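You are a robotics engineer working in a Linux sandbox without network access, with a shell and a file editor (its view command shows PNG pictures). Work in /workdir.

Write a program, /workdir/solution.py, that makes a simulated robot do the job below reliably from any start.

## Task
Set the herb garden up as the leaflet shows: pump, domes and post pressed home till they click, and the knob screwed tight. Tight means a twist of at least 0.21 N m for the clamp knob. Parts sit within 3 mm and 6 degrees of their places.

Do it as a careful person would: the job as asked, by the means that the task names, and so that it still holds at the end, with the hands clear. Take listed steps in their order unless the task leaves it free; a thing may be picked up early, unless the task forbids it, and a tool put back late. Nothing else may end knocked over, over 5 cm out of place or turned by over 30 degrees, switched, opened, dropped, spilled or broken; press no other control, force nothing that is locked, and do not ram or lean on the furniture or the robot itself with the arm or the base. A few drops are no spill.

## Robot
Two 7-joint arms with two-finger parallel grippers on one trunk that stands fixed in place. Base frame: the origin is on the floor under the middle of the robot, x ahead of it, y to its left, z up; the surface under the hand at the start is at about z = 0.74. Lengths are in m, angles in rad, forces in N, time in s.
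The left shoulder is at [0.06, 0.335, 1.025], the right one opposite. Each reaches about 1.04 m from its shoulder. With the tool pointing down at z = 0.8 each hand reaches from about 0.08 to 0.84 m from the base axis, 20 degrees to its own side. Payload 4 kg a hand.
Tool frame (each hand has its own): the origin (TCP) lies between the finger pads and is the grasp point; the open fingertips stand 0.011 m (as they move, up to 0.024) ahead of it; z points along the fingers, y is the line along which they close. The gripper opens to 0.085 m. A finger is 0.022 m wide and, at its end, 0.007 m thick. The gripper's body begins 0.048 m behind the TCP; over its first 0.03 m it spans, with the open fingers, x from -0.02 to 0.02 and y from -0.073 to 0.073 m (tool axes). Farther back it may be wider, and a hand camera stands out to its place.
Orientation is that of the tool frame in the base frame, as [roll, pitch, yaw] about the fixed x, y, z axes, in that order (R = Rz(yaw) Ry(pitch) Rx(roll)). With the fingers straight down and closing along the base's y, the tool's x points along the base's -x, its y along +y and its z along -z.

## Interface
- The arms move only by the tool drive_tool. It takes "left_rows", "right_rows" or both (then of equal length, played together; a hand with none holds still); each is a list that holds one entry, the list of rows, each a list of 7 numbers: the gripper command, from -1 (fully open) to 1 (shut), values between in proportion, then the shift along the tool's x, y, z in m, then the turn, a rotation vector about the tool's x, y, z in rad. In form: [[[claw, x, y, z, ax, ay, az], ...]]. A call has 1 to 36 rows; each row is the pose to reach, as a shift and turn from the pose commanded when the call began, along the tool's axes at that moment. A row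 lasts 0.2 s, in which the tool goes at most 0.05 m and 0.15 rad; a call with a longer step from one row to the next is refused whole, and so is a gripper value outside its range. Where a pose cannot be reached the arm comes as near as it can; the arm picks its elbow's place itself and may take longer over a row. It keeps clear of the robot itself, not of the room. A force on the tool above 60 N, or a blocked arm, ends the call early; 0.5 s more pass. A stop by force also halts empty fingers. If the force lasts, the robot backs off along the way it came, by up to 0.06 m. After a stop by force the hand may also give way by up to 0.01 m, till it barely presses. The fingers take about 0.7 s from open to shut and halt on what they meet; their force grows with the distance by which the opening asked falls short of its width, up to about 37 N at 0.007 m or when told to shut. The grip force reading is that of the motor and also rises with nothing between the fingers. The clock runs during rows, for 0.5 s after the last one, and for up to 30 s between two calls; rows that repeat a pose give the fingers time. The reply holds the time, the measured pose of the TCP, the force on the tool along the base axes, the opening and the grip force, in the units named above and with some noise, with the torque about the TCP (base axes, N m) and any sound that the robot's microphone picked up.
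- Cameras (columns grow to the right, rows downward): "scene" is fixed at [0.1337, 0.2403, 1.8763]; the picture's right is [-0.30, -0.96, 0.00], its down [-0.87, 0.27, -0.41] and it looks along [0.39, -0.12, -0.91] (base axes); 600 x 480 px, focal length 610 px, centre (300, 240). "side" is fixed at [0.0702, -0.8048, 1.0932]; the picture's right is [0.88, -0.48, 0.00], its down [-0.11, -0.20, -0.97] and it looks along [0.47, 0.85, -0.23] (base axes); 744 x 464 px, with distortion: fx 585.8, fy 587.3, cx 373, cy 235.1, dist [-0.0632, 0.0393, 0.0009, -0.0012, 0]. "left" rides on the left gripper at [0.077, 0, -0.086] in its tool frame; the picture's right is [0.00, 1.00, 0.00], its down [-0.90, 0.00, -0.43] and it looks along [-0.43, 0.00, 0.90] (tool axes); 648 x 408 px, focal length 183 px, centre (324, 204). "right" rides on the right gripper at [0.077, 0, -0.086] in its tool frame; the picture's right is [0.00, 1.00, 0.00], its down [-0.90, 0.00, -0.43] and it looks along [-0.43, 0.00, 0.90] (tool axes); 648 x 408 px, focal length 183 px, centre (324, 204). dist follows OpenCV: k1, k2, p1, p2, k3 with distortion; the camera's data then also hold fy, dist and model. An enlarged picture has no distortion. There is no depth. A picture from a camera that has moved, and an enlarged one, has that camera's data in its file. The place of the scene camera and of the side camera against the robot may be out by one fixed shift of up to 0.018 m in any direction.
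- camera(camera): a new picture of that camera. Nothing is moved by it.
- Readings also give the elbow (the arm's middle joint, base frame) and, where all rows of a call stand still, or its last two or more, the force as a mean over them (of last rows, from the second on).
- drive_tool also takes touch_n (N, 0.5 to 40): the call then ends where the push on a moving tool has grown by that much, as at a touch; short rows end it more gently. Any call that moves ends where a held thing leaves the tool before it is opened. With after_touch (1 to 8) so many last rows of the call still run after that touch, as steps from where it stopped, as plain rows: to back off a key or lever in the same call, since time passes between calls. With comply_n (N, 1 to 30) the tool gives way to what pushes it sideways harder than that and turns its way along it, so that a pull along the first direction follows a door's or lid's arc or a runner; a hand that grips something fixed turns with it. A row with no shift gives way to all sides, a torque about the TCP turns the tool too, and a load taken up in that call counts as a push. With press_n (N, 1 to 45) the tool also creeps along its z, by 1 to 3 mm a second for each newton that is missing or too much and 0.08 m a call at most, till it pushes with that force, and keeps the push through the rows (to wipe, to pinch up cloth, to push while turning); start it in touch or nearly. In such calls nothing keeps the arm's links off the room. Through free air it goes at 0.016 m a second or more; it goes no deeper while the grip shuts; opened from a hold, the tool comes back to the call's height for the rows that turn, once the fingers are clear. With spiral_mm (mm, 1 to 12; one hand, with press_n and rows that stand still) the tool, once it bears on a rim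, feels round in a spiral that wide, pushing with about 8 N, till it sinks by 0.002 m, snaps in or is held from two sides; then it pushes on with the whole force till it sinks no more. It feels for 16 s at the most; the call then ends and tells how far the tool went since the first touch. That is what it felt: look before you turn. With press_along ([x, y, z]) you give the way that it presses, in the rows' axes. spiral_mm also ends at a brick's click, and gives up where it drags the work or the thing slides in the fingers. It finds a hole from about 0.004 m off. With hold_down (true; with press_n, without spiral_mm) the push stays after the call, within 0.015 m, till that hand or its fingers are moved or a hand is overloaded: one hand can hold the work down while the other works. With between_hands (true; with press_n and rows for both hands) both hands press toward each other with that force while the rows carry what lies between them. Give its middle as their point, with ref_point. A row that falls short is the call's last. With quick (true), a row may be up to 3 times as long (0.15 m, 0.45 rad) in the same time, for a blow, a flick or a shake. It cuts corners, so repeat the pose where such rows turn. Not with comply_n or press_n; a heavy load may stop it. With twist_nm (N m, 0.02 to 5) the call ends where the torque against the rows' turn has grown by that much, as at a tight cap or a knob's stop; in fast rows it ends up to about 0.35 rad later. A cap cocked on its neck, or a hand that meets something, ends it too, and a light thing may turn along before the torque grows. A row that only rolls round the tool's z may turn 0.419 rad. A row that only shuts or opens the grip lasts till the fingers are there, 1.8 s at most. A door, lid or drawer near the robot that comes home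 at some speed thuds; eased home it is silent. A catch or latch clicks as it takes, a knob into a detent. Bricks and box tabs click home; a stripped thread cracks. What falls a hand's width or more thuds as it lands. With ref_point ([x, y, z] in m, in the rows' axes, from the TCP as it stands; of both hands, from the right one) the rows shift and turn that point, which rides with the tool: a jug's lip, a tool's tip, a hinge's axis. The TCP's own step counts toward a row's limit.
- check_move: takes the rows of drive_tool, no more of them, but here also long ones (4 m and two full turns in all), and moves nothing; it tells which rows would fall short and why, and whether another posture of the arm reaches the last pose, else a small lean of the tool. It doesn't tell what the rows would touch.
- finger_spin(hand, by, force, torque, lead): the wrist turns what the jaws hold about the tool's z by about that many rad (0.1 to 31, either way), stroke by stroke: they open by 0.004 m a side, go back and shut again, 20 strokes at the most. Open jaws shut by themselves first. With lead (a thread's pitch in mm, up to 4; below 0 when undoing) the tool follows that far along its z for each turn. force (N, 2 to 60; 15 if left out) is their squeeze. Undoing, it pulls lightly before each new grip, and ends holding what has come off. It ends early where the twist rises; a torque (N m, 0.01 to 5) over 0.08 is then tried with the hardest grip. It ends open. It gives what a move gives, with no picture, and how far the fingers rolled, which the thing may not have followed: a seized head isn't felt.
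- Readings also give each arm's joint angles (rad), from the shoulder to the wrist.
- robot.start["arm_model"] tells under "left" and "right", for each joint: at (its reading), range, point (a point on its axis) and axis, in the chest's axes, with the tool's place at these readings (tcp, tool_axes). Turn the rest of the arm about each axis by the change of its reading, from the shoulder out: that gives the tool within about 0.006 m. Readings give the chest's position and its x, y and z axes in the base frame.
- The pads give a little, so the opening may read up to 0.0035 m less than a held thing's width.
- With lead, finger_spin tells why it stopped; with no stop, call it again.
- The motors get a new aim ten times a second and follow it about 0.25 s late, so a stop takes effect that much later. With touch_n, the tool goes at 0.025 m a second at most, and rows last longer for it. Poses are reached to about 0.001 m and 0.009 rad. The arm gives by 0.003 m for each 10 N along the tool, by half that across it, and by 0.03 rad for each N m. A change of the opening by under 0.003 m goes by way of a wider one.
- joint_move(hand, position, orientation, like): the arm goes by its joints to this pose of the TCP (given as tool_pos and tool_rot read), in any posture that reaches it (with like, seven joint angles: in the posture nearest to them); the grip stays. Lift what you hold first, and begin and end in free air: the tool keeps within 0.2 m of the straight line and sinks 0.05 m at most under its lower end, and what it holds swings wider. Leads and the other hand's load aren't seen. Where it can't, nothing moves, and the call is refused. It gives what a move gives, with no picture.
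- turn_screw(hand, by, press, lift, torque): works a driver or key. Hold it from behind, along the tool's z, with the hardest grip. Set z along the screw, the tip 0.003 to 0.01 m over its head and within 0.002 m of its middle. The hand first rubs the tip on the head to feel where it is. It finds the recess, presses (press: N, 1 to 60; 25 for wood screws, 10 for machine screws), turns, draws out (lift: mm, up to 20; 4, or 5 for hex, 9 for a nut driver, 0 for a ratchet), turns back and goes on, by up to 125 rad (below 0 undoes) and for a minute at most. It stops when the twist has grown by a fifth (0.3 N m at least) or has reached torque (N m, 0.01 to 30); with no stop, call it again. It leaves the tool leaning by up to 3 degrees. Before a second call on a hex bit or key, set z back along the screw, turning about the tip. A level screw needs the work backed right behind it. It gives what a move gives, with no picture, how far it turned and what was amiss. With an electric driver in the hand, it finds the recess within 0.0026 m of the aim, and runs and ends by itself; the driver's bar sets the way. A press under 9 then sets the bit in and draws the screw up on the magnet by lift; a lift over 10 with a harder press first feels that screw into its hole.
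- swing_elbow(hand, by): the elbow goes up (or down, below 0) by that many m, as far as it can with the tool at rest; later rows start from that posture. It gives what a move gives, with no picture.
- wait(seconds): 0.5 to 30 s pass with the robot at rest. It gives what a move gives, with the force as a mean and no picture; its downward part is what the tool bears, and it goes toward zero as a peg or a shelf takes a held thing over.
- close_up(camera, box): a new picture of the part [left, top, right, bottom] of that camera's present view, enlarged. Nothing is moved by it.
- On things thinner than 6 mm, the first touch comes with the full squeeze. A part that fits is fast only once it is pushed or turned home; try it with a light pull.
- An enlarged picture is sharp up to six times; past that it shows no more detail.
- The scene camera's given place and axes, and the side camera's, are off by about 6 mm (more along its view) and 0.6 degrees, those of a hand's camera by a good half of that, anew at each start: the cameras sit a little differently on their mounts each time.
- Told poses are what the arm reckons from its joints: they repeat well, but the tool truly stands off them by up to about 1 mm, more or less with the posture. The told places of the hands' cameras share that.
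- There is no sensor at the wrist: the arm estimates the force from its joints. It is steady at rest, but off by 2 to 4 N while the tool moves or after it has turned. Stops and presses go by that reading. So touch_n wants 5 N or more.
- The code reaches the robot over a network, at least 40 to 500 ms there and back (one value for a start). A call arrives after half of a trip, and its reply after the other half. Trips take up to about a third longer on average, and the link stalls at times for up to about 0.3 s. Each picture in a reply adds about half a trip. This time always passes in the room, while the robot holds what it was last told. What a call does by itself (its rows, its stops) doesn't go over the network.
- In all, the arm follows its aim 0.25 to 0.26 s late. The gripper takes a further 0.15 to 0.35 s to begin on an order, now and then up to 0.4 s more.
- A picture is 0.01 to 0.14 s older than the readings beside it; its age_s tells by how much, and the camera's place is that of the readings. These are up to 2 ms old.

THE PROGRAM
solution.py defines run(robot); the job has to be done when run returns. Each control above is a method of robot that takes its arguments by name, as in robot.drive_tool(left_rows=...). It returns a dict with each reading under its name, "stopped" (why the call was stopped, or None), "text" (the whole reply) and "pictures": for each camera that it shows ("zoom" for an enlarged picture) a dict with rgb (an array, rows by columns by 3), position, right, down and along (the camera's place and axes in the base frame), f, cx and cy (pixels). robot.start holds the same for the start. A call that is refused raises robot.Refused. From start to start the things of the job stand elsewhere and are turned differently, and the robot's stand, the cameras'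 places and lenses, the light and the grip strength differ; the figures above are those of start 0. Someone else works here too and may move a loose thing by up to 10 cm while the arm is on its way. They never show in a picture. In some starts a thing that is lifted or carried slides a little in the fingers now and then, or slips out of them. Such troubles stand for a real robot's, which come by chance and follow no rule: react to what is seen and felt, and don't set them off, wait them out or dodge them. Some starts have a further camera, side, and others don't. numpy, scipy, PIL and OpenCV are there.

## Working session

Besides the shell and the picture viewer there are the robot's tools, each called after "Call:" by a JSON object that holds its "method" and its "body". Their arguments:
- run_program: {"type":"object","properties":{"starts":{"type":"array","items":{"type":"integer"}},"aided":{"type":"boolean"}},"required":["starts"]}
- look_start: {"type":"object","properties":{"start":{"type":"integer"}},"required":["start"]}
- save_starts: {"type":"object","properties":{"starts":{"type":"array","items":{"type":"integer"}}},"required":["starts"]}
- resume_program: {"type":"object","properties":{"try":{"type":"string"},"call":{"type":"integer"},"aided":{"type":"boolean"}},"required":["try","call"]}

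Start 0 reads:
time: 0.0
left_tool_pos: [0.432, 0.1576, 1.0542]
left_tool_rot: [3.142, 0.0, 3.141]
left_contact_force: [0.0, 0.0, 0.0]
left_wrist_torque: [0.0, 0.0, 0.0]
left_grip_width: 0.0852
left_grip_force: 0.1
left_joint angles: [0.038, 0.291, -0.529, 1.529, 0.15, 1.36, 2.562]
left_elbow: [0.1781, 0.3318, 1.4289]
right_tool_pos: [0.4366, -0.1445, 1.0911]
right_tool_rot: [-3.141, 0.0, -3.142]
right_contact_force: [0.0, 0.0, 0.0]
right_wrist_torque: [0.0, 0.0, 0.0]
right_grip_width: 0.0852
right_grip_force: 0.1
right_joint angles: [0.021, 0.314, -0.616, 1.398, 0.18, 1.485, 2.513]
right_elbow: [0.187, -0.334, 1.426]
chest position: [-0.0001, -0.0001, 1.0247]
chest axes: [[1.0, 0.0, 0.0], [0.0, 1.0, 0.0], [0.0, 0.0, 1.0]]
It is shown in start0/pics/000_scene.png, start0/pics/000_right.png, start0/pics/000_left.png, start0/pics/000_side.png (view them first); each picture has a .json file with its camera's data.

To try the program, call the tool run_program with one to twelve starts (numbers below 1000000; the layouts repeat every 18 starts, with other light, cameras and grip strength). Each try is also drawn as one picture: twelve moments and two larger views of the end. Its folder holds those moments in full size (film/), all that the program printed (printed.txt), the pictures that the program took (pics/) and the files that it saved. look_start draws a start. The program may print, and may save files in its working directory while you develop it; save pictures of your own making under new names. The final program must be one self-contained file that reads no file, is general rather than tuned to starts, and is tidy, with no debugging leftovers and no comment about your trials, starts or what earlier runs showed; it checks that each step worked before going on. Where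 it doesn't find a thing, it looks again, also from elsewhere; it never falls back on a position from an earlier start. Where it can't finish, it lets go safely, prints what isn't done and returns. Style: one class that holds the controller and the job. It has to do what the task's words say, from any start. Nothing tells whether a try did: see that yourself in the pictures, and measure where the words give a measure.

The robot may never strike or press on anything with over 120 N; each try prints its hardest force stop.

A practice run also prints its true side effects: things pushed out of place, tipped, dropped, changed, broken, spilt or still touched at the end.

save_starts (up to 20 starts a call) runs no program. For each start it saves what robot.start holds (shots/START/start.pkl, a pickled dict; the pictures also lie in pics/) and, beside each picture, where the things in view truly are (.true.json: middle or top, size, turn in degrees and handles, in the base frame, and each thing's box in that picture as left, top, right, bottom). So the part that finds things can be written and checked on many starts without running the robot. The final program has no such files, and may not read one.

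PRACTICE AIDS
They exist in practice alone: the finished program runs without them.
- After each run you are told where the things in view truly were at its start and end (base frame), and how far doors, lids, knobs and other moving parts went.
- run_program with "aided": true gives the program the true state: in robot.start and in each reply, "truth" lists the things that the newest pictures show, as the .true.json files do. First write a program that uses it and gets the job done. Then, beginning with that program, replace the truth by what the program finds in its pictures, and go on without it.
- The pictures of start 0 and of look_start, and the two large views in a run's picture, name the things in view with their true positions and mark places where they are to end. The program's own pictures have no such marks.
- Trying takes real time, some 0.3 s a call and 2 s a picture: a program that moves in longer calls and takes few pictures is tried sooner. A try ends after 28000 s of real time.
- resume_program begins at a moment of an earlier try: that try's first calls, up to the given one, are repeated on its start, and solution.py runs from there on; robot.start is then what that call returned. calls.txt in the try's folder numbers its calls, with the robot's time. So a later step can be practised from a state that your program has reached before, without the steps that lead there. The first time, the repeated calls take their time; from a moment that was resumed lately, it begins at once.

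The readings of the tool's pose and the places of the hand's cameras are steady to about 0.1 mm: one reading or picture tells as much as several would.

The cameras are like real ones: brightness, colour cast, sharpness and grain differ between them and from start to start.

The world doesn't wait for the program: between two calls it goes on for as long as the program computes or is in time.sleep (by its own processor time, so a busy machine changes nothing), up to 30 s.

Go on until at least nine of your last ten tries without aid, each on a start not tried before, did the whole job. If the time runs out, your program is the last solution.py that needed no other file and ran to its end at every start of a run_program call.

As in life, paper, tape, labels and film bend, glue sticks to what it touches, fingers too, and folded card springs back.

```bash
cd /workdir; ls -laR . | head -60; cat start0/pics/*.json
```

```text
.:
total 16
drwxr-xr-x  4 agent agent 4096 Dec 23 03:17 .
drwxr-xr-x 22 root  root  4096 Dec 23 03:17 ..
drwxr-xr-x  2 agent agent 4096 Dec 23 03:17 pics
drwxr-xr-x  3 agent agent 4096 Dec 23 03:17 start0

./pics:
total 8
drwxr-xr-x 2 agent agent 4096 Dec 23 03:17 .
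drwxr-xr-x 4 agent agent 4096 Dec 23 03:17 ..

./start0:
total 12
drwxr-xr-x 3 agent agent 4096 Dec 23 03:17 .
drwxr-xr-x 4 agent agent 4096 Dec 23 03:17 ..
drwxr-xr-x 2 agent agent 4096 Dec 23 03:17 pics

./start0/pics:
total 1720
drwxr-xr-x 2 agent agent   4096 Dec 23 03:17 .
drwxr-xr-x 3 agent agent   4096 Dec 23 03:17 ..
-rw-r--r-- 1 agent agent    197 Jan  1  1970 000_left.json
-rw-r--r-- 1 agent agent 374517 Jan  1  1970 000_left.png
-rw-r--r-- 1 agent agent    195 Jan  1  1970 000_right.json
-rw-r--r-- 1 agent agent 370388 Jan  1  1970 000_right.png
-rw-r--r-- 1 agent agent    199 Jan  1  1970 000_scene.json
-rw-r--r-- 1 agent agent 445996 Jan  1  1970 000_scene.png
-rw-r--r-- 1 agent agent    277 Jan  1  1970 000_side.json
-rw-r--r-- 1 agent agent 538925 Jan  1  1970 000_side.png
{"position": [0.3552, 0.1577, 1.1407], "right": [0.0005, 1.0, -0.0007], "down": [0.9028, -0.0001, 0.4302], "along": [0.4302, -0.0008, -0.9027], "f": 183.3, "cx": 324.0, "cy": 204.0, "age_s": 0.023}{"position": [0.3601, -0.1442, 1.1776], "right": [0.0003, 1.0, -0.001], "down": [0.9027, 0.0002, 0.4303], "along": [0.4303, -0.001, -0.9027], "f": 183.3, "cx": 324.0, "cy": 204.0, "age_s": 0.031}{"position": [0.1337, 0.2403, 1.8763], "right": [-0.2954, -0.9554, 0.0], "down": [-0.8735, 0.2701, -0.4051], "along": [0.3871, -0.1197, -0.9143], "f": 609.8, "cx": 300.0, "cy": 240.0, "age_s": 0.033}{"position": [0.0702, -0.8048, 1.0932], "right": [0.8755, -0.4833, 0.0], "down": [-0.113, -0.2047, -0.9723], "along": [0.4699, 0.8512, -0.2339], "f": 585.8, "cx": 373.0, "cy": 235.1, "fy": 587.3, "dist": [-0.0632, 0.0393, 0.0009, -0.0012, 0], "model": "radial", "age_s": 0.026}
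```

View /workdir/start0/pics/000_scene.png

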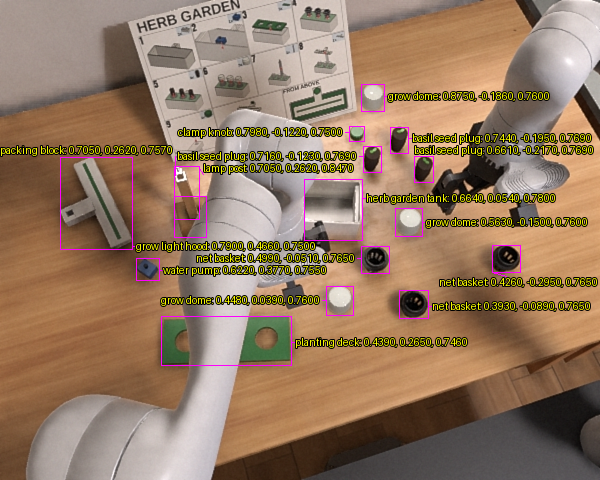

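View /workdir/start0/pics/000_right.png

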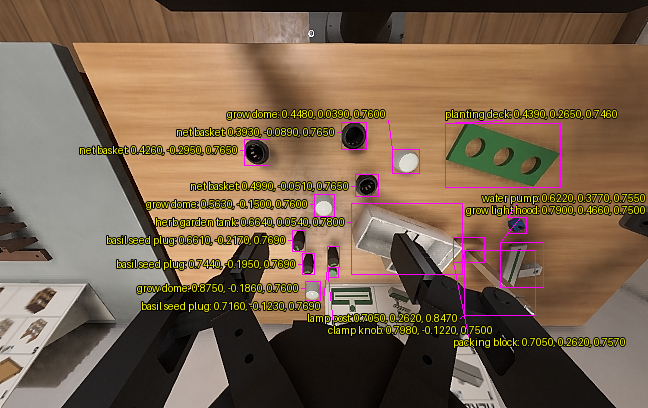

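View /workdir/start0/pics/000_left.png

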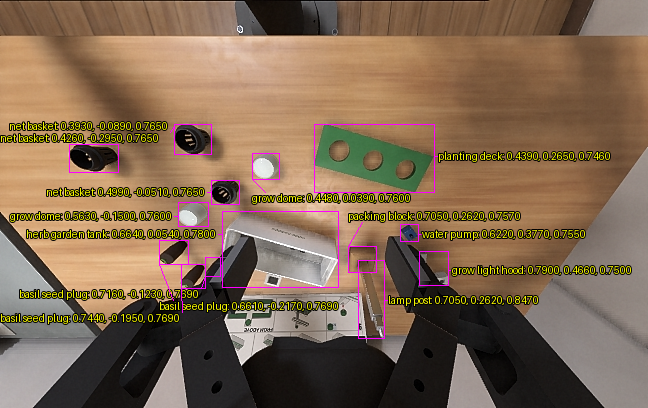

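View /workdir/start0/pics/000_side.png

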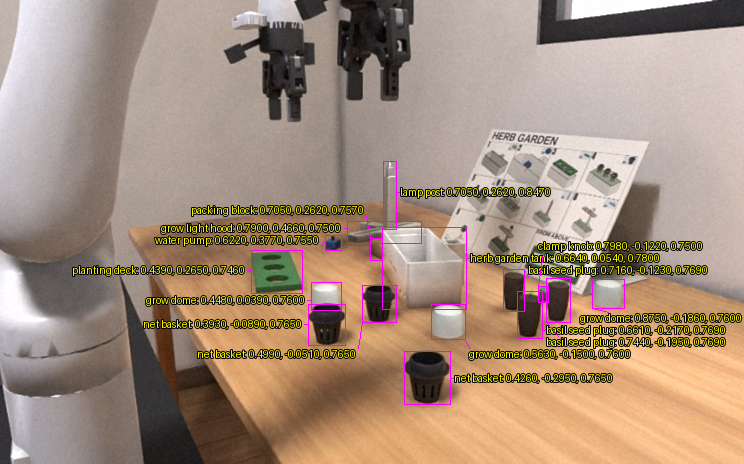

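Call:
{"method": "save_starts", "body": {"starts": [0,1,2,3,4,5,6,7,8,9,10,11,12,13,14,15,16,17]}}

```text
shots/0: start.pkl, pics/000_scene.true.json, pics/000_right.true.json, pics/000_left.true.json, pics/000_side.true.json
shots/1: start.pkl, pics/000_scene.true.json, pics/000_right.true.json, pics/000_left.true.json, pics/000_side.true.json
shots/2: start.pkl, pics/000_scene.true.json, pics/000_right.true.json, pics/000_left.true.json, pics/000_side.true.json
shots/3: start.pkl, pics/000_scene.true.json, pics/000_right.true.json, pics/000_left.true.json, pics/000_side.true.json
shots/4: start.pkl, pics/000_scene.true.json, pics/000_right.true.json, pics/000_left.true.json, pics/000_side.true.json
shots/5: start.pkl, pics/000_scene.true.json, pics/000_right.true.json, pics/000_left.true.json, pics/000_side.true.json
shots/6: start.pkl, pics/000_scene.true.json, pics/000_right.true.json, pics/000_left.true.json, pics/000_side.true.json
shots/7: start.pkl, pics/000_scene.true.json, pics/000_right.true.json, pics/000_left.true.json, pics/000_side.true.json
shots/8: start.pkl, pics/000_scene.true.json, pics/000_right.true.json, pics/000_left.true.json, pics/000_side.true.json
shots/9: start.pkl, pics/000_scene.true.json, pics/000_right.true.json, pics/000_left.true.json, pics/000_side.true.json
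shots/10: start.pkl, pics/000_scene.true.json, pics/000_right.true.json, pics/000_left.true.json, pics/000_side.true.json
shots/11: start.pkl, pics/000_scene.true.json, pics/000_right.true.json, pics/000_left.true.json, pics/000_side.true.json
shots/12: start.pkl, pics/000_scene.true.json, pics/000_right.true.json, pics/000_left.true.json, pics/000_side.true.json
shots/13: start.pkl, pics/000_scene.true.json, pics/000_right.true.json, pics/000_left.true.json, pics/000_side.true.json
shots/14: start.pkl, pics/000_scene.true.json, pics/000_right.true.json, pics/000_left.true.json, pics/000_side.true.json
shots/15: start.pkl, pics/000_scene.true.json, pics/000_right.true.json, pics/000_left.true.json, pics/000_side.true.json
shots/16: start.pkl, pics/000_scene.true.json, pics/000_right.true.json, pics/000_left.true.json, pics/000_side.true.json
shots/17: start.pkl, pics/000_scene.true.json, pics/000_right.true.json, pics/000_left.true.json, pics/000_side.true.json
```

```bash
cd /workdir; cat > solution.py <<'E'
import numpy as np
from PIL import Image
def run(robot):
    print(robot.start.keys())
    print(robot.start['text'])
    print(robot.start['arm_model'])
    print(robot.start.get('truth'))
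    for i,b in enumerate([[125,0,365,160],[135,10,255,90],[235,0,355,80],[150,70,270,150],[250,50,370,130]]):
        r=robot.close_up(camera='scene',box=b)
        print(r['text'])
        print(r['pictures']['zoom']['rgb'].shape)
    for b in [[450,120,660,280],[470,130,580,210],[540,130,650,210],[450,170,560,260],[520,180,630,270]]:
        r=robot.close_up(camera='side',box=b)
E
nproc; free -g; python3 -c "import cv2,scipy,numpy;print(cv2.__version__,scipy.__version__,numpy.__version__)"; pip list 2>/dev/null | head -50
```

```text
2
               total        used        free      shared  buff/cache   available
Mem:               3           0           3           0           0           3
Swap:              0           0           0
4.12.0 1.16.1 2.3.5
```

Call:
{"method": "run_program", "body": {"starts": [0], "aided": true}}

```text
start 0: the program ran to its end; ended at 1 s after 10 calls; force stops 0; side effects: none; picture: runs/002_start0/film.png
truly, at the start (base frame, m): herb garden tank middle [0.664, 0.054, 0.78], turned -110.0 degrees; planting deck middle [0.439, 0.265, 0.746], turned -105.0 degrees; net basket middle [0.426, -0.295, 0.765], turned 106.0 degrees; basil seed plug middle [0.716, -0.123, 0.769], turned -72.0 degrees; net basket middle [0.499, -0.051, 0.765], turned -159.0 degrees; basil seed plug middle [0.661, -0.217, 0.769], turned 20.0 degrees; net basket middle [0.393, -0.089, 0.765], turned 159.0 degrees; basil seed plug middle [0.744, -0.195, 0.769], turned -84.0 degrees; grow light hood middle [0.79, 0.466, 0.75], turned 12.0 degrees; water pump middle [0.622, 0.377, 0.755], turned 40.0 degrees; grow dome middle [0.563, -0.15, 0.76], turned 59.0 degrees; grow dome middle [0.448, 0.039, 0.76], turned 65.0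 degrees; grow dome middle [0.875, -0.186, 0.76], turned 180.0 degrees; lamp post middle [0.705, 0.262, 0.847], turned -91.0 degrees; clamp knob middle [0.798, -0.122, 0.75], turned -91.0 degrees; packing block middle [0.705, 0.262, 0.757], turned -91.0 degrees
truly, at the end (base frame, m): herb garden tank middle [0.664, 0.054, 0.78], turned -110.0 degrees; planting deck middle [0.439, 0.265, 0.746], turned -105.0 degrees; net basket middle [0.426, -0.295, 0.765], turned 106.0 degrees; basil seed plug middle [0.716, -0.123, 0.769], turned -72.0 degrees; net basket middle [0.499, -0.051, 0.765], turned -159.0 degrees; basil seed plug middle [0.661, -0.217, 0.769], turned 20.0 degrees; net basket middle [0.393, -0.089, 0.765], turned 159.0 degrees; basil seed plug middle [0.744, -0.195, 0.769], turned -84.0 degrees; grow light hood middle [0.79, 0.466, 0.75], turned 12.0 degrees; water pump middle [0.622, 0.377, 0.755], turned 40.0 degrees; grow dome middle [0.563, -0.15, 0.76], turned 59.0 degrees; grow dome middle [0.448, 0.039, 0.76], turned 65.0 degrees; grow dome middle [0.875, -0.186, 0.76], turned 180.0 degrees; lamp post middle [0.705, 0.262, 0.847], turned -91.0 degrees; clamp knob middle [0.798, -0.122, 0.75], turned -91.0 degrees; packing block middle [0.705, 0.262, 0.757], turned -91.0 degrees
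0.132, 0.08], 'yaw': -110.0, 'tilt': 0, 'foot_top_z': [0.74, 0.82]}, {'name': 'planting deck', 'centre': [0.439, 0.265, 0.746], 'size': [0.238, 0.084, 0.012], 'yaw': -105.0, 'tilt': 0, 'foot_top_z': [0.74, 0.752]}, {'name': 'net basket', 'centre': [0.426, -0.295, 0.765], 'size': [0.054, 0.054, 0.05], 'yaw': 106.0, 'tilt': 0, 'foot_top_z': [0.74, 0.79]}, {'name': 'basil seed plug', 'centre': [0.716, -0.123, 0.769], 'size': [0.033, 0.033, 0.058], 'yaw': -72.0, 'tilt': 0, 'foot_top_z': [0.74, 0.798]}, {'name': 'net basket', 'centre': [0.499, -0.051, 0.765], 'size': [0.054, 0.054, 0.05], 'yaw': -159.0, 'tilt': 0, 'foot_top_z': [0.74, 0.79]}, {'name': 'basil seed plug', 'centre': [0.661, -0.217, 0.769], 'size': [0.033, 0.033, 0.058], 'yaw': 20.0, 'tilt': 0, 'foot_top_z': [0.74, 0.798]}, {'name': 'net basket', 'centre': [0.393, -0.089, 0.765], 'size': [0.054, 0.054, 0.05], 'yaw': 159.0, 'tilt': 0, 'foot_top_z': [0.74, 0.79]}, {'name': 'basil seed plug', 'centre': [0.744, -0.195, 0.769], 'size': [0.033, 0.033, 0.058], 'yaw': -84.0, 'tilt': 0, 'foot_top_z': [0.74, 0.798]}, {'name': 'grow light hood', 'centre': [0.79, 0.466, 0.75], 'size': [0.22, 0.104, 0.02], 'yaw': 12.0, 'tilt': 0, 'foot_top_z': [0.74, 0.76]}, {'name': 'water pump', 'centre': [0.622, 0.377, 0.755], 'size': [0.032, 0.026, 0.03], 'yaw': 40.0, 'tilt': 0, 'foot_top_z': [0.74, 0.77]}, {'name': 'grow dome', 'centre': [0.563, -0.15, 0.76], 'size': [0.051, 0.051, 0.04], 'yaw': 59.0, 'tilt': 0, 'foot_top_z': [0.74, 0.78]}, {'name': 'grow dome', 'centre': [0.448, 0.039, 0.76], 'size': [0.051, 0.051, 0.04], 'yaw': 65.0, 'tilt': 0, 'foot_top_z': [0.74, 0.78]}, {'name': 'grow dome', 'centre': [0.875, -0.186, 0.76], 'size': [0.051, 0.051, 0.04], 'yaw': 180.0, 'tilt': 0, 'foot_top_z': [0.74, 0.78]}, {'name': 'lamp post', 'centre':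 [0.705, 0.262, 0.847], 'size': [0.02, 0.02, 0.203], 'yaw': -91.0, 'tilt': 0, 'foot_top_z': [0.746, 0.949]}, {'name': 'clamp knob', 'centre': [0.798, -0.122, 0.75], 'size': [0.031, 0.031, 0.02], 'yaw': -91.0, 'tilt': 0, 'foot_top_z': [0.74, 0.76]}, {'name': 'packing block', 'centre': [0.705, 0.262, 0.757], 'size': [0.066, 0.066, 0.034], 'yaw': -91.0, 'tilt': 0, 'foot_top_z': [0.74, 0.774]}]
2.50 times; it has an f, cx and cy of its own
(480, 600, 3)
5.00 times; it has an f, cx and cy of its own
(480, 600, 3)
5.00 times; it has an f, cx and cy of its own
(480, 600, 3)
5.00 times; it has an f, cx and cy of its own
(480, 600, 3)
5.00 times; it has an f, cx and cy of its own
(480, 600, 3)
```

```bash
cd /workdir; ls -R runs/002_start0; head -c 4500 runs/002_start0/printed.txt; echo; cat shots/0/pics/000_scene.true.json | head -c 1200; cat runs/002_start0/calls.txt
```

```text
runs/002_start0:
calls.txt
film
film.png
pics
printed.txt
solution.py

runs/002_start0/film:
00_0s.png
01_0s.png
02_0s.png
03_0s.png
04_0s.png
05_0s.png
06_1s.png
07_1s.png
08_1s.png
09_1s.png
10_1s.png
11_1s.png

runs/002_start0/pics:
000_left.json
000_left.png
000_right.json
000_right.png
000_scene.json
000_scene.png
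000_side.json
000_side.png
001_zoom.json
001_zoom.png
002_zoom.json
002_zoom.png
003_zoom.json
003_zoom.png
004_zoom.json
004_zoom.png
005_zoom.json
005_zoom.png
006_zoom.json
006_zoom.png
007_zoom.json
007_zoom.png
008_zoom.json
008_zoom.png
009_zoom.json
009_zoom.png
010_zoom.json
010_zoom.png
dict_keys(['stopped', 'text', 'time', 'left_tool_pos', 'left_tool_rot', 'left_contact_force', 'left_wrist_torque', 'left_grip_width', 'left_grip_force', 'left_joint angles', 'left_elbow', 'right_tool_pos', 'right_tool_rot', 'right_contact_force', 'right_wrist_torque', 'right_grip_width', 'right_grip_force', 'right_joint angles', 'right_elbow', 'chest position', 'chest axes', 'truth', 'pictures', 'arm_model'])
time: 0.0
left_tool_pos: [0.432, 0.1576, 1.0542]
left_tool_rot: [3.142, 0.0, 3.141]
left_contact_force: [0.0, 0.0, 0.0]
left_wrist_torque: [0.0, 0.0, 0.0]
left_grip_width: 0.0852
left_grip_force: 0.1
left_joint angles: [0.038, 0.291, -0.529, 1.529, 0.15, 1.36, 2.562]
left_elbow: [0.1781, 0.3318, 1.4289]
right_tool_pos: [0.4366, -0.1445, 1.0911]
right_tool_rot: [-3.141, 0.0, -3.142]
right_contact_force: [0.0, 0.0, 0.0]
right_wrist_torque: [0.0, 0.0, 0.0]
right_grip_width: 0.0852
right_grip_force: 0.1
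right_joint angles: [0.021, 0.314, -0.616, 1.398, 0.18, 1.485, 2.513]
right_elbow: [0.187, -0.334, 1.426]
chest position: [-0.0001, -0.0001, 1.0247]
chest axes: [[1.0, 0.0, 0.0], [0.0, 1.0, 0.0], [0.0, 0.0, 1.0]]
{'left': {'at': [0.03875, 0.29234, -0.52831, 1.52926, 0.1494, 1.36031, 2.56232], 'range': [[-3.05433, 3.05433], [-2.19911, 2.19911], [-3.05433, 3.05433], [0.03491, 2.53073], [-3.05433, 3.05433], [-2.04204, 2.04204], [-3.05433, 3.05433]], 'point': [[0.06, 0.33, -0.1284], [0.0602, 0.3354, 0.0], [0.121, 0.3394, 0.2015], [0.1783, 0.3317, 0.4038], [0.3456, 0.2146, 0.3612], [0.4321, 0.1577, 0.3391], [0.4321, 0.1576, 0.1716]], 'axis': [[0.0, 0.0, -1.0], [0.0388, 0.9992, 0.0], [0.288, -0.0112, 0.9576], [0.5159, 0.8443, -0.1453], [0.8181, -0.5358, -0.2089], [0.548, 0.8365, 0.0003], [0.0002, 0.0002, -1.0]], 'slides': [False, False, False, False, False, False, False], 'tcp': [0.4321, 0.1576, 0.0296], 'tool_axes': [[-1.0, 0.0007, -0.0002], [0.0007, 1.0, 0.0002], [0.0002, 0.0002, -1.0]]}, 'right': {'at': [0.02007, 0.31468, -0.61593, 1.39714, 0.18064, 1.48597, 2.51345], 'range': [[-3.05433, 3.05433], [-2.19911, 2.19911], [-3.05433, 3.05433], [0.03491, 2.53073], [-3.05433, 3.05433], [-2.04204, 2.04204], [-3.05433, 3.05433]], 'point': [[0.06, -0.33, -0.1284], [0.0601, -0.3354, 0.0], [0.1254, -0.3404, 0.2], [0.1869, -0.334, 0.4012], [0.3513, -0.2068, 0.3847], [0.4366, -0.1447, 0.3758], [0.4366, -0.1445, 0.2083]], 'axis': [[0.0, 0.0, 1.0], [-0.0201, 0.9998, 0.0], [-0.3095, -0.0062, -0.9509], [-0.5657, 0.805, 0.1789], [-0.8063, -0.5854, 0.0846], [-0.5876, 0.8092, -0.0001], [-0.0002, 0.0, 1.0]], 'slides': [False, False, False, False, False, False, False], 'tcp': [0.4366, -0.1445, 0.0663], 'tool_axes': [[-1.0, 0.0002, -0.0002], [0.0002, 1.0, 0.0], [0.0002, 0.0, -1.0]]}}
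[{'name': 'herb garden tank', 'centre': [0.664, 0.054, 0.78], 'size': [0.25, 0.132, 0.08], 'yaw': -110.0, 'tilt': 0, 'foot_top_z': [0.74, 0.82]}, {'name': 'planting deck', 'centre': [0.439, 0.265, 0.746], 'size': [0.238, 0.084, 0.012], 'yaw': -105.0, 'tilt': 0, 'foot_top_z': [0.74, 0.752]}, {'name': 'net basket', 'centre': [0.426, -0.295, 0.765], 'size': [0.054, 0.054, 0.05], 'yaw': 106.0, 'tilt': 0, 'foot_top_z': [0.74, 0.79]}, {'name': 'basil seed plug', 'centre': [0.716, -0.123, 0.769], 'size': [0.033, 0.033, 0.058], 'yaw': -72.0, 'tilt': 0, 'foot_top_z': [0.74, 0.798]}, {'name': 'net basket', 'centre': [0.499, -0.051, 0.765], 'size': [0.054, 0.054, 0.05], 'yaw': -159.0, 'tilt': 0, 'foot_top_z': [0.74, 0.79]}, {'name': 'basil seed plug', 'centre': [0.661, -0.217, 0.769], 'size': [0.033, 0.033, 0.058], 'yaw': 20.0, 'tilt': 0, 'foot_top_z': [0.74, 0.798]}, {'name': 'net basket', 'centre': [0.393, -0.089, 0.765], 'size': [0.054, 0.054, 0.05], 'yaw': 159.0, 'tilt': 0, 'foot_top_z': [0.74, 0.79]}, {'name': 'basil seed plug', 'centre': [0.744, -0.195, 0.769], 'size': [0.033, 0.033, 0.058], 'yaw': -84.0, 'tilt': 0, 'foot_top_z': [0.74, 0.798]}, {'name': 'grow light hood', 'centre': [0.79, 0.466, 0.75], 'size': [0.22, 0.104, 0.02], 'yaw': 12.0, 'tilt': 0, 'foot_top_z': [0.74, 0.76]}, {'name': 'water pump', 'centre': [0.622, 0.377, 0.755], 'size': [0.032, 0.026, 0.03], 'yaw': 40.0, 'tilt': 0, 'foot_top_z': [0.74, 0.77]}, {'name': 'grow dome', 'centre': [0.563, -0.15, 0.76], 'size': [0.051, 0.051, 0.04], 'yaw': 59.0, 'tilt': 0, 'foot_top_z': [0.74, 0.78]}, {'name': 'grow dome', 'centre': [0.448, 0.039, 0.76], 'size': [0.051, 0.051, 0.04], 'yaw': 65.0, 'tilt': 0, 'foot_top_z': [0.74, 0.78]}, {'name': 'grow dome', 'centre': [0.875, -0.186, 0.76], 'size': [0.051, 0.051, 0.
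{"time_s": 0.0, "things": [{"name": "herb garden tank", "centre": [0.664, 0.054, 0.78], "size": [0.25, 0.132, 0.08], "yaw": -110.0, "tilt": 0, "foot_top_z": [0.74, 0.82], "box": [304, 179, 362, 240]}, {"name": "planting deck", "centre": [0.439, 0.265, 0.746], "size": [0.238, 0.084, 0.012], "yaw": -105.0, "tilt": 0, "foot_top_z": [0.74, 0.752], "box": [161, 316, 291, 365]}, {"name": "net basket", "centre": [0.426, -0.295, 0.765], "size": [0.054, 0.054, 0.05], "yaw": 106.0, "tilt": 0, "foot_top_z": [0.74, 0.79], "box": [492, 245, 520, 272]}, {"name": "basil seed plug", "centre": [0.716, -0.123, 0.769], "size": [0.033, 0.033, 0.058], "yaw": -72.0, "tilt": 0, "foot_top_z": [0.74, 0.798], "box": [363, 146, 381, 172]}, {"name": "net basket", "centre": [0.499, -0.051, 0.765], "size": [0.054, 0.054, 0.05], "yaw": -159.0, "tilt": 0, "foot_top_z": [0.74, 0.79], "box": [361, 246, 389, 273]}, {"name": "basil seed plug", "centre": [0.661, -0.217, 0.769], "size": [0.033, 0.033, 0.058], "yaw": 20.0, "tilt": 0, "foot_top_z": [0.74, 0.798], "box": [414, 156, 433, 182]}, {"name": "net basket", "centre": [0.393, -0.089, 0.765], "size": [0.054, 0.054, 0.05], "yaw": 159.0, "tilt": 0, "foot_top_z": [0.71 0.1 s close_up
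2 0.2 s close_up
3 0.3 s close_up
4 0.4 s close_up
5 0.5 s close_up
6 0.6 s close_up
7 0.7 s close_up
8 0.8 s close_up
9 0.9 s close_up
10 1.0 s close_up
```

```bash
cd /workdir; mkdir -p tools v; cat > tools/mont.py <<'E'
import sys
from PIL import Image, ImageDraw
# mont.py out cols scale files...
out=sys.argv[1]; cols=int(sys.argv[2]); sc=float(sys.argv[3]); fs=sys.argv[4:]
ims=[Image.open(f).convert('RGB') for f in fs]
ims=[i.resize((int(i.width*sc),int(i.height*sc)),Image.LANCZOS) for i in ims]
w=max(i.width for i in ims);h=max(i.height for i in ims)
rows=(len(ims)+cols-1)//cols
M=Image.new('RGB',(w*cols,h*rows))
d=ImageDraw.Draw(M)
for k,i in enumerate(ims):
    M.paste(i,((k%cols)*w,(k//cols)*h))
    p=fs[k].split('/')
    d.text(((k%cols)*w+2,(k//cols)*h+2),(p[-3] if len(p)>2 else '')+'/'+p[-1],fill=(255,0,255))
M.save(out)
E
P=runs/002_start0/pics; python3 tools/mont.py v/a.png 2 1.2 $P/002_zoom.png $P/003_zoom.png $P/004_zoom.png $P/005_zoom.png
python3 tools/mont.py v/b.png 4 0.75 $(for i in 0 1 2 3 4 5 6 7 8 9 10 11; do echo shots/$i/pics/000_scene.png; done)
python3 - <<'E'
import json
for s in range(18):
    T={}
    for c in ['scene','left','right','side']:
        try: t=json.load(open(f'shots/{s}/pics/000_{c}.true.json'))['things']
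        except: continue
        for x in t: T[(x['name'],tuple(x['centre']))]=x
    print(s,' '.join(f"{k[0].split()[-1]}({k[1][0]:.2f},{k[1][1]:.2f}"+(f",{x['yaw']:.0f})" if k[0].split()[-1] in('tank','deck','hood','pump','post') else ')') for k,x in sorted(T.items()) if 'block' not in k[0]))
    S=set((k[0],tuple(x['size']),x['tilt'],tuple(x['foot_top_z'])) for k,x in T.items())
    if s==0: S0=S
    else: print('   ',S-S0) if S-S0 else 0
E
```

```text
0 plug(0.66,-0.22) plug(0.72,-0.12) plug(0.74,-0.20) knob(0.80,-0.12) dome(0.45,0.04) dome(0.56,-0.15) dome(0.88,-0.19) hood(0.79,0.47,12) tank(0.66,0.05,-110) post(0.70,0.26,-91) basket(0.39,-0.09) basket(0.43,-0.29) basket(0.50,-0.05) deck(0.44,0.27,-105) pump(0.62,0.38,40)
1 plug(0.54,0.12) plug(0.67,-0.14) plug(0.87,-0.33) knob(0.72,-0.09) dome(0.49,-0.27) dome(0.58,-0.08) dome(0.78,-0.38) hood(0.69,0.42,-79) tank(0.73,0.10,74) post(0.82,0.34,-93) basket(0.37,-0.04) basket(0.63,-0.25) basket(0.75,-0.23) deck(0.42,0.28,-115) pump(0.57,0.00,-105)
2 plug(0.48,-0.02) plug(0.51,0.20) plug(0.82,-0.02) knob(0.83,0.22) dome(0.67,-0.07) dome(0.69,0.05) dome(0.73,-0.15) hood(0.74,0.54,-84) tank(0.71,0.24,-92) post(0.88,0.44,-58) basket(0.49,0.11) basket(0.52,-0.25) basket(0.70,-0.24) deck(0.48,0.42,94) pump(0.59,0.15,39)
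3 plug(0.49,-0.43) plug(0.56,-0.24) plug(0.78,-0.13) knob(0.57,0.17) dome(0.37,-0.23) dome(0.57,-0.15) dome(0.78,-0.22) hood(0.66,0.38,-85) tank(0.72,0.06,-99) post(0.80,0.27,-86) basket(0.65,-0.26) basket(0.69,-0.13) basket(0.69,-0.41) deck(0.51,0.42,-88) pump(0.39,-0.10,-159)
4 plug(0.48,-0.27) plug(0.72,-0.22) plug(0.91,-0.21) knob(0.54,0.21) dome(0.44,0.13) dome(0.47,-0.12) dome(0.78,-0.11) hood(0.69,0.45,-109) tank(0.72,0.08,-83) post(0.80,0.27,-96) basket(0.40,-0.23) basket(0.57,-0.08) basket(0.77,-0.35) deck(0.49,0.42,83) pump(0.53,0.12,94)
5 plug(0.46,0.22) plug(0.51,0.04) plug(0.72,-0.18) knob(0.66,-0.12) dome(0.64,-0.24) dome(0.77,-0.29) dome(0.87,-0.20) hood(0.76,0.48,-112) tank(0.74,0.14,-89) post(0.86,0.28,-82) basket(0.42,-0.17) basket(0.59,-0.05) basket(0.82,-0.06) deck(0.45,0.42,147) pump(0.62,0.14,-115)
6 plug(0.38,-0.25) plug(0.47,-0.16) plug(0.65,-0.12) knob(0.39,0.12) dome(0.57,-0.13) dome(0.75,-0.09) dome(0.77,-0.27) hood(0.49,0.52,-50) tank(0.67,0.11,-88) post(0.73,0.34,-119) basket(0.50,0.04) basket(0.51,0.16) basket(0.59,-0.28) deck(0.39,0.29,162) pump(0.47,-0.05,-63)
7 plug(0.42,-0.12) plug(0.60,-0.17) plug(0.67,0.00) knob(0.50,0.19) dome(0.51,0.11) dome(0.76,0.20) dome(0.80,-0.18) hood(0.64,0.44,-83) tank(0.64,0.17,-90) post(0.78,0.36,-90) basket(0.51,-0.12) basket(0.58,-0.35) basket(0.76,-0.06) deck(0.43,0.46,33) pump(0.42,0.16,-23)
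8 plug(0.56,-0.19) plug(0.59,-0.32) plug(0.74,0.05) knob(0.54,0.26) dome(0.56,-0.04) dome(0.63,-0.24) dome(0.72,-0.18) hood(0.63,0.49,-88) tank(0.64,0.18,-89) post(0.73,0.36,-90) basket(0.51,-0.30) basket(0.53,0.12) basket(0.70,-0.06) deck(0.41,0.42,-83) pump(0.62,0.34,-19)
9 plug(0.46,0.02) plug(0.49,0.30) plug(0.53,0.04) knob(0.58,0.41) dome(0.63,-0.14) dome(0.63,0.07) dome(0.66,-0.03) hood(0.66,0.57,-87) tank(0.75,0.23,94) post(0.80,0.48,-81) basket(0.42,0.17) basket(0.56,0.16) basket(0.61,0.27) deck(0.42,0.57,-3) pump(0.50,0.38,143)
10 plug(0.52,-0.21) plug(0.69,-0.06) plug(0.85,-0.19) knob(0.68,-0.30) dome(0.43,-0.24) dome(0.56,-0.02) dome(0.81,-0.09) hood(0.71,0.40,-90) tank(0.74,0.12,-89) post(0.89,0.22,-70) basket(0.48,0.13) basket(0.58,0.10) basket(0.76,-0.30) deck(0.45,0.30,7) pump(0.62,0.19,94)
11 plug(0.51,0.14) plug(0.62,-0.21) plug(0.81,-0.05) knob(0.52,-0.13) dome(0.50,0.00) dome(0.58,0.02) dome(0.70,-0.13) hood(0.74,0.57,-88) tank(0.76,0.15,-79) post(0.84,0.47,-87) basket(0.41,0.12) basket(0.57,0.34) basket(0.62,0.14) deck(0.46,0.49,-100) pump(0.72,0.36,82)
12 plug(0.45,-0.05) plug(0.53,0.18) plug(0.59,-0.22) knob(0.52,-0.11) dome(0.54,-0.35) dome(0.68,-0.13) dome(0.72,-0.33) hood(0.72,0.37,-96) tank(0.67,0.09,97) post(0.85,0.30,-65) basket(0.35,-0.11) basket(0.63,-0.36) basket(0.72,-0.23) deck(0.52,0.40,-133) pump(0.59,-0.11,-30)
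13 plug(0.76,-0.11) plug(0.77,0.11) plug(0.81,-0.35) knob(0.62,-0.12) dome(0.41,-0.26) dome(0.51,0.04) dome(0.56,-0.27) hood(0.73,0.43,-5) tank(0.64,0.07,-90) post(0.70,0.26,-80) basket(0.50,0.16) basket(0.61,-0.38) basket(0.74,-0.22) deck(0.47,0.37,-54) pump(0.35,0.14,-90)
14 plug(0.57,0.17) plug(0.71,-0.23) plug(0.78,-0.29) knob(0.39,0.08) dome(0.57,-0.30) dome(0.67,-0.16) dome(0.75,0.11) hood(0.75,0.42,-73) tank(0.64,-0.01,-2) post(0.88,0.24,-66) basket(0.40,-0.04) basket(0.52,-0.19) basket(0.68,-0.33) deck(0.47,0.40,-122) pump(0.47,0.02,179)
15 plug(0.52,0.03) plug(0.71,-0.13) plug(0.73,-0.01) knob(0.58,-0.03) dome(0.41,0.08) dome(0.76,-0.27) dome(0.79,-0.12) hood(0.69,0.47,-88) tank(0.70,0.20,-23) post(0.80,0.38,-98) basket(0.44,-0.06) basket(0.53,-0.17) basket(0.67,-0.33) deck(0.47,0.41,166) pump(0.49,0.19,23)
16 plug(0.48,-0.02) plug(0.55,-0.02) plug(0.64,-0.40) knob(0.52,0.26) dome(0.70,-0.25) dome(0.77,-0.04) dome(0.79,-0.19) hood(0.69,0.43,6) tank(0.67,0.12,-6) post(0.68,0.28,-94) basket(0.45,-0.11) basket(0.48,-0.21) basket(0.51,-0.37) deck(0.43,0.38,5) pump(0.67,-0.07,-144)
17 plug(0.49,-0.01) plug(0.52,0.06) plug(0.78,-0.19) knob(0.46,0.27) dome(0.36,-0.05) dome(0.68,0.02) dome(0.79,0.07) hood(0.78,0.63,-97) tank(0.69,0.26,-90) post(0.74,0.44,-77) basket(0.56,0.27) basket(0.57,-0.04) basket(0.81,0.26) deck(0.43,0.53,20) pump(0.50,0.39,-133)
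```

View /workdir/v/a.png

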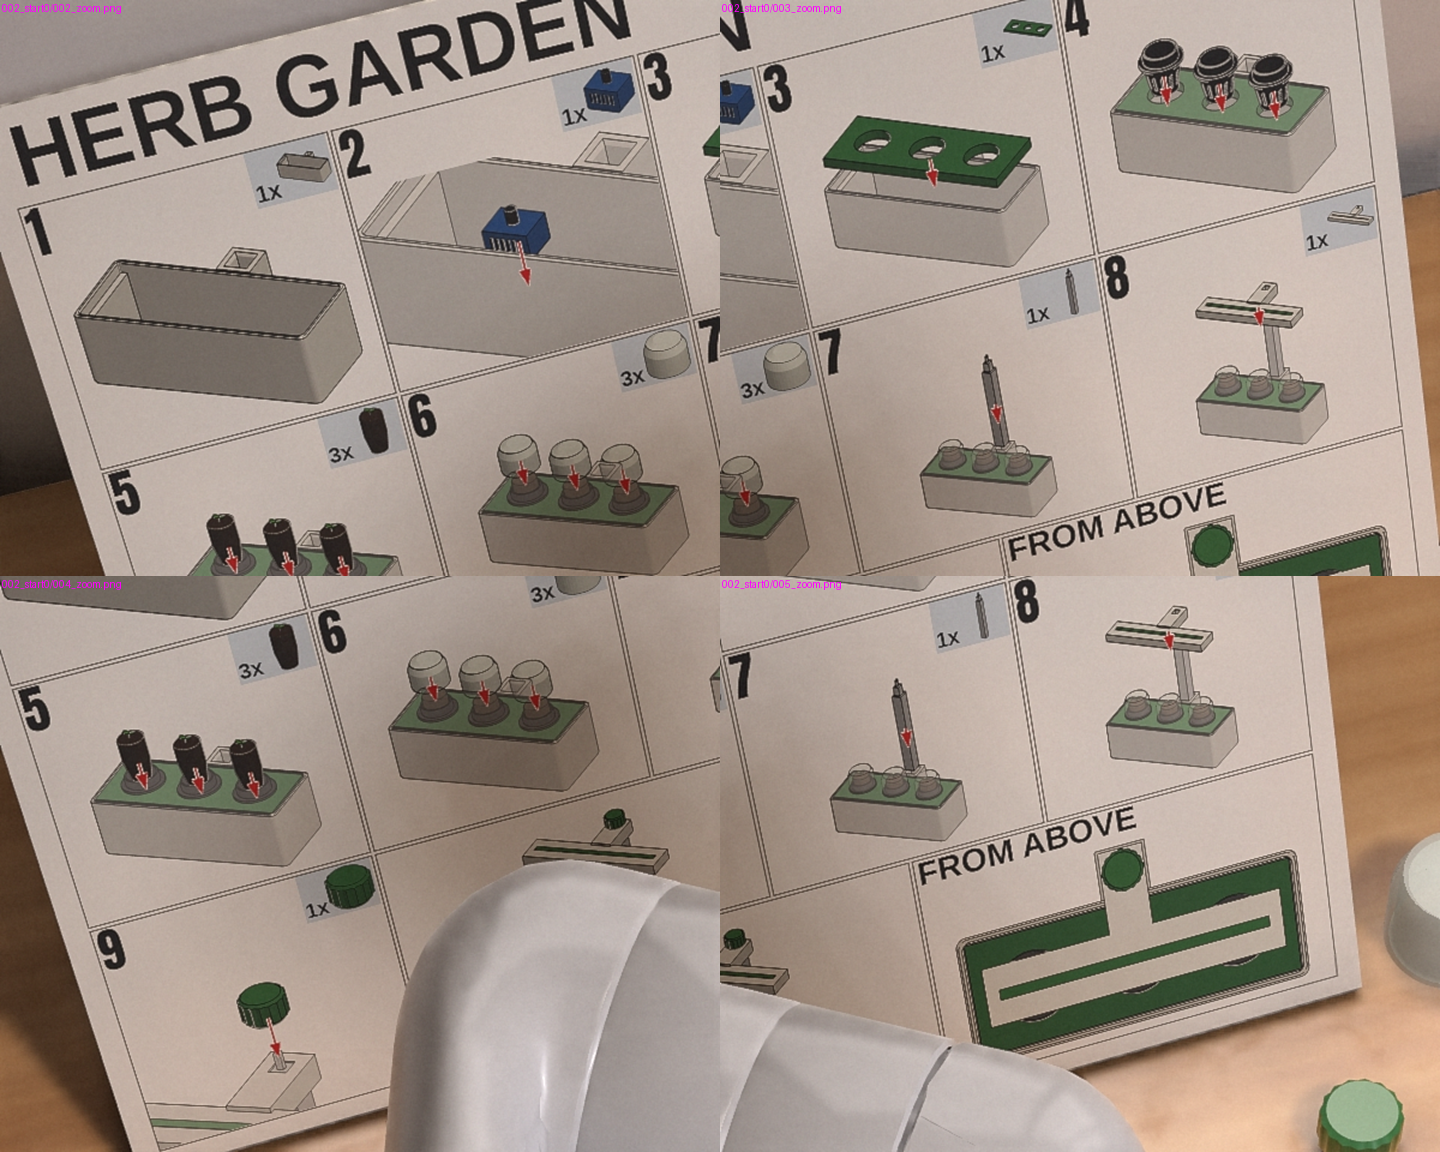

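View /workdir/v/b.png

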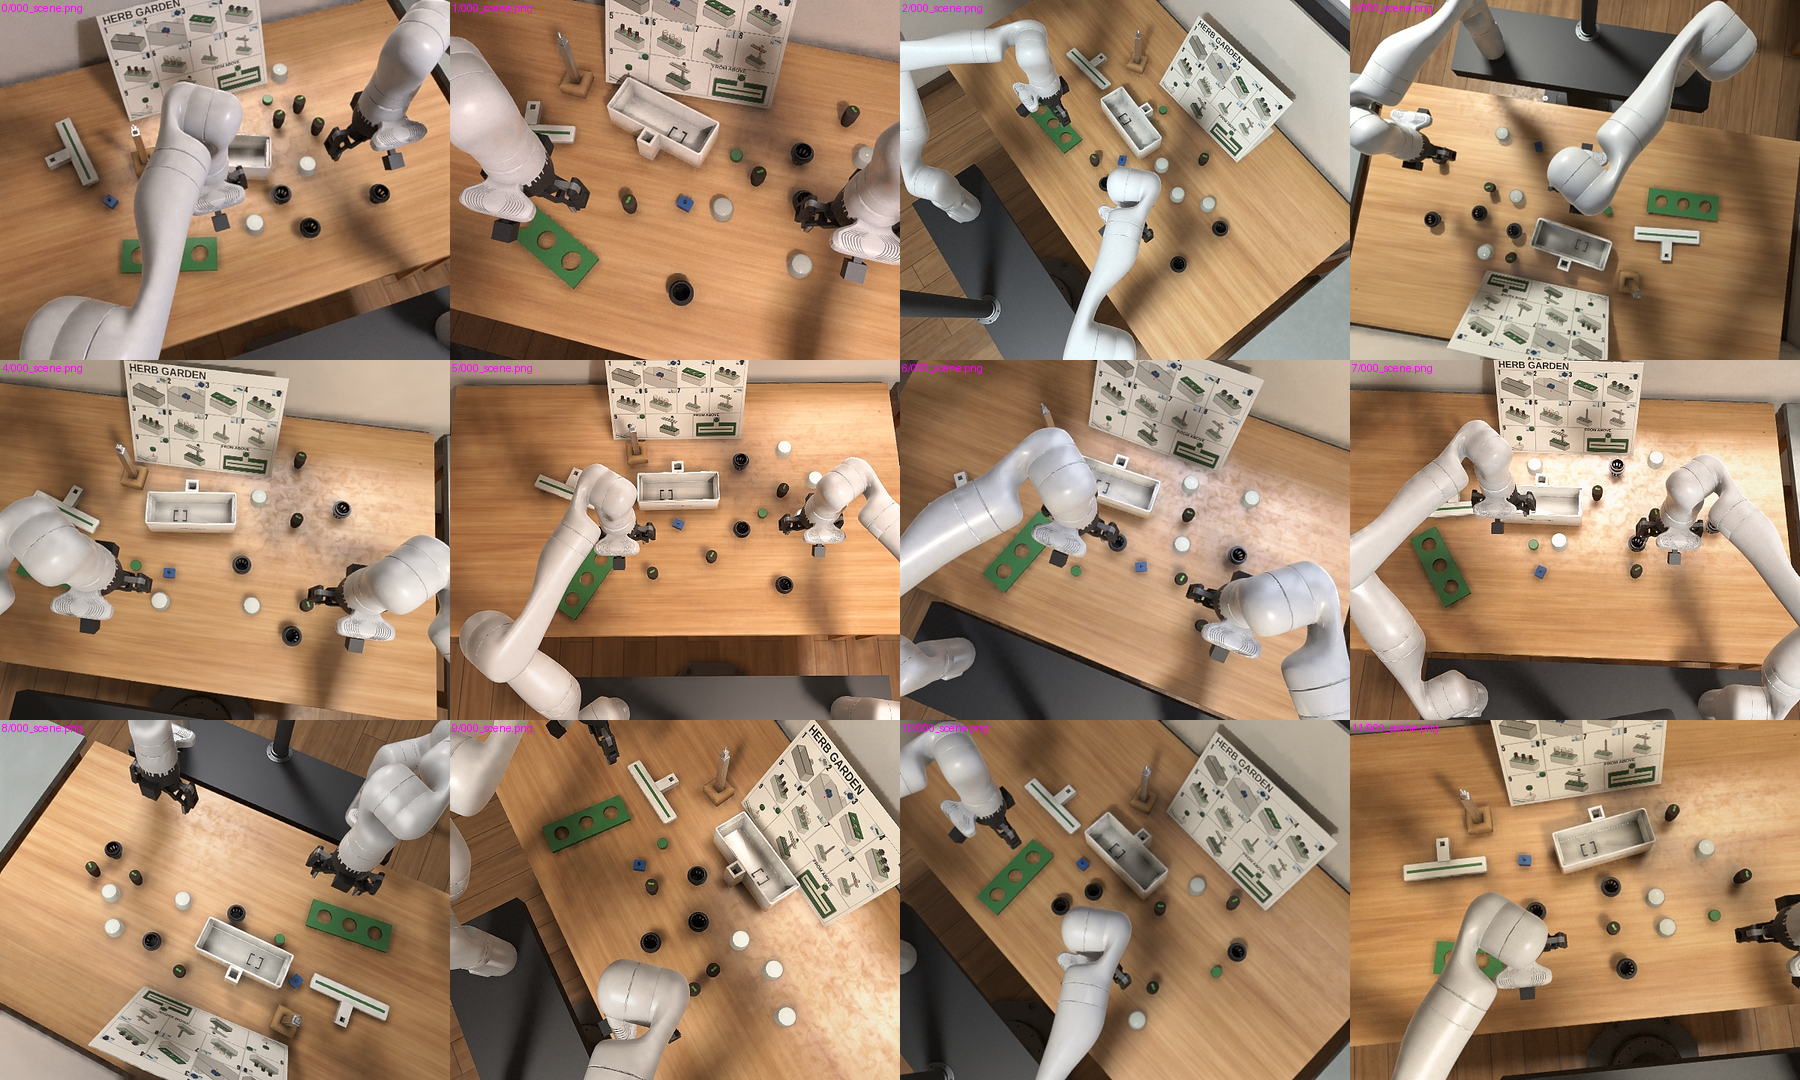

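```bash
cd /workdir; cat > base0.py <<'E'
import numpy as np, time
from scipy.spatial.transform import Rotation as Rot
def down(yaw):
    # yaw 0: default pose (camera toward robot, closing along y)
    return Rot.from_euler('z',yaw).as_matrix()@np.diag([-1.,1,-1])
class B:
    def __init__(s,robot):
        s.r=robot; s.last=robot.start; s.claw={'left':-1,'right':-1}
        s.cmd={h:s.pose(h) for h in ('left','right')}
        s.T={}
        for t in robot.start.get('truth',[]): s.T.setdefault(t['name'].split()[-1],[]).append(t)
    def pose(s,h):
        return np.array(s.last[h+'_tool_pos']),Rot.from_euler('xyz',s.last[h+'_tool_rot']).as_matrix()
    def move(s,h,p=None,R=None,claw=None,step=0.045,tail=0,verbose=False,**kw):
        p0,R0=s.cmd[h]
        p=p0 if p is None else np.array(p,float); R=R0 if R is None else R
        if claw is not None: s.claw[h]=claw
        d=R0.T@(p-p0); w=Rot.from_matrix(R0.T@R).as_rotvec()
        n=int(max(1,np.ceil(np.linalg.norm(d)/step),np.ceil(np.linalg.norm(w)/0.14)))
        rows=[[s.claw[h],*(d*k/n),*(w*k/n)] for k in range(1,n+1)]
        rows+=[rows[-1]]*tail
        rows=[[float(x) for x in r] for r in rows]
        s.last=s.r.drive_tool(**{h+'_rows':[rows]},**kw)
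        s.cmd[h]=(p,R)
        e=s.pose(h)[0]-p
        if s.last['stopped'] or np.linalg.norm(e)>0.004 or kw: s.cmd[h]=s.pose(h)
        L=s.last
        print('t%.1f'%L['time'],h,np.round(p,4),'err',np.round(e*1000,1),'F',L[h+'_contact_force'],'w',L[h+'_grip_width'],L[h+'_grip_force'],L['stopped'],list(L['pictures']), s.extra())
        if verbose: print(L['text'], L.keys())
        return L
    def extra(s):
        return [l for l in s.last['text'].split('\n') if not l.startswith(('left_','right_','time','chest'))]
    def cam(s,h):
        p,R=s.pose(h)
        return p+R@[0.077,0,-0.086],R@np.array([[0,1,0],[-0.9028,0,-0.4302],[-0.4302,0,0.9028]]).T
    def zoom(s,h,pt,k):
        c,A=s.cam(h); q=A.T@(np.array(pt)-c); u=324+183.3*q[0]/q[2]; v=204+183.3*q[1]/q[2]
        w,hh=324/k,204/k
        u=np.clip(u,w,648-w);v=np.clip(v,hh,408-hh)
        r=s.r.close_up(camera=h,box=[int(u-w),int(v-hh),int(u+w),int(v+hh)])
        print('zoom',r['text'][:200],list(r.keys()))
        return r['pictures']['zoom']
E
cat base0.py - > solution.py <<'E'
def run(robot):
    b=B(robot)
    T=b.T
    C=lambda n,i=0:np.array(T[n][i]['centre'])
    b.move('right',[0.35,-0.45,1.08],verbose=True)
    h='left'
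    b.move(h,[0.5,0.2,1.08])
    t=C('tank')
    b.move(h,[t[0]+0.06,t[1],0.98]); b.zoom(h,t,3.5); b.zoom(h,t+[-0.02,0.03,-0.03],6)
    b.move(h,[t[0]-0.03,t[1],0.87]); b.zoom(h,t,2); b.zoom(h,t+[0.05,0,0.04],6)
    b.move(h,[t[0]-0.03,t[1],1.05])
    p=C('post')
    b.move(h,[p[0]-0.0,p[1],1.05]);b.move(h,[p[0]+0.03,p[1],1.0]); b.zoom(h,p+[0,0,0.08],5)
    p=C('hood')
    b.move(h,[p[0]+0.05,p[1],1.0]); b.move(h,[p[0]+0.05,p[1],0.88]); b.zoom(h,p,2.5); b.zoom(h,p+[0.035,-0.01,0],6)
    b.move(h,[p[0]-0.1,p[1],0.9]);
    p=C('deck'); b.move(h,[p[0]+0.02,p[1],0.88]); b.zoom(h,p,2.5)
    for n in ['knob','pump']:
        p=C(n); b.move(h,[p[0]-0.0,p[1],0.88]);b.move(h,[p[0]-0.0,p[1],0.81]); b.zoom(h,p,6);b.move(h,[p[0]-0.0,p[1],0.88])
    b.move(h,[0.4,0.4,1.05])
    h='right'
    for n in ['dome','basket','plug']:
        p=min([np.array(t['centre']) for t in T[n]],key=lambda c:np.linalg.norm(c[:2]-[0.5,-0.15])); b.move(h,[p[0]-0.0,p[1],0.9]);b.move(h,[p[0]-0.0,p[1],0.83]); b.zoom(h,p,5);b.move(h,[p[0]+0.075,p[1],0.85]);b.zoom(h,p,5)
    b.move(h,[0.35,-0.45,1.08])
    S=robot.start['pictures']['side']
    for n,dz in [('post',0.07),('post',-0.07),('tank',0),('basket',0),('dome',0),('plug',0),('knob',0),('pump',0)]:
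        q=np.array([S['right'],S['down'],S['along']])@(C(n)+[0,0,dz]-S['position']); u=S['cx']+S['f']*q[0]/q[2]; v=S['cy']+S['f']*q[1]/q[2]
        try: robot.close_up(camera='side',box=[int(u-62),int(v-39),int(u+62),int(v+39)])
        except Exception as e: print(e)
E
```

```text
(no output)
```

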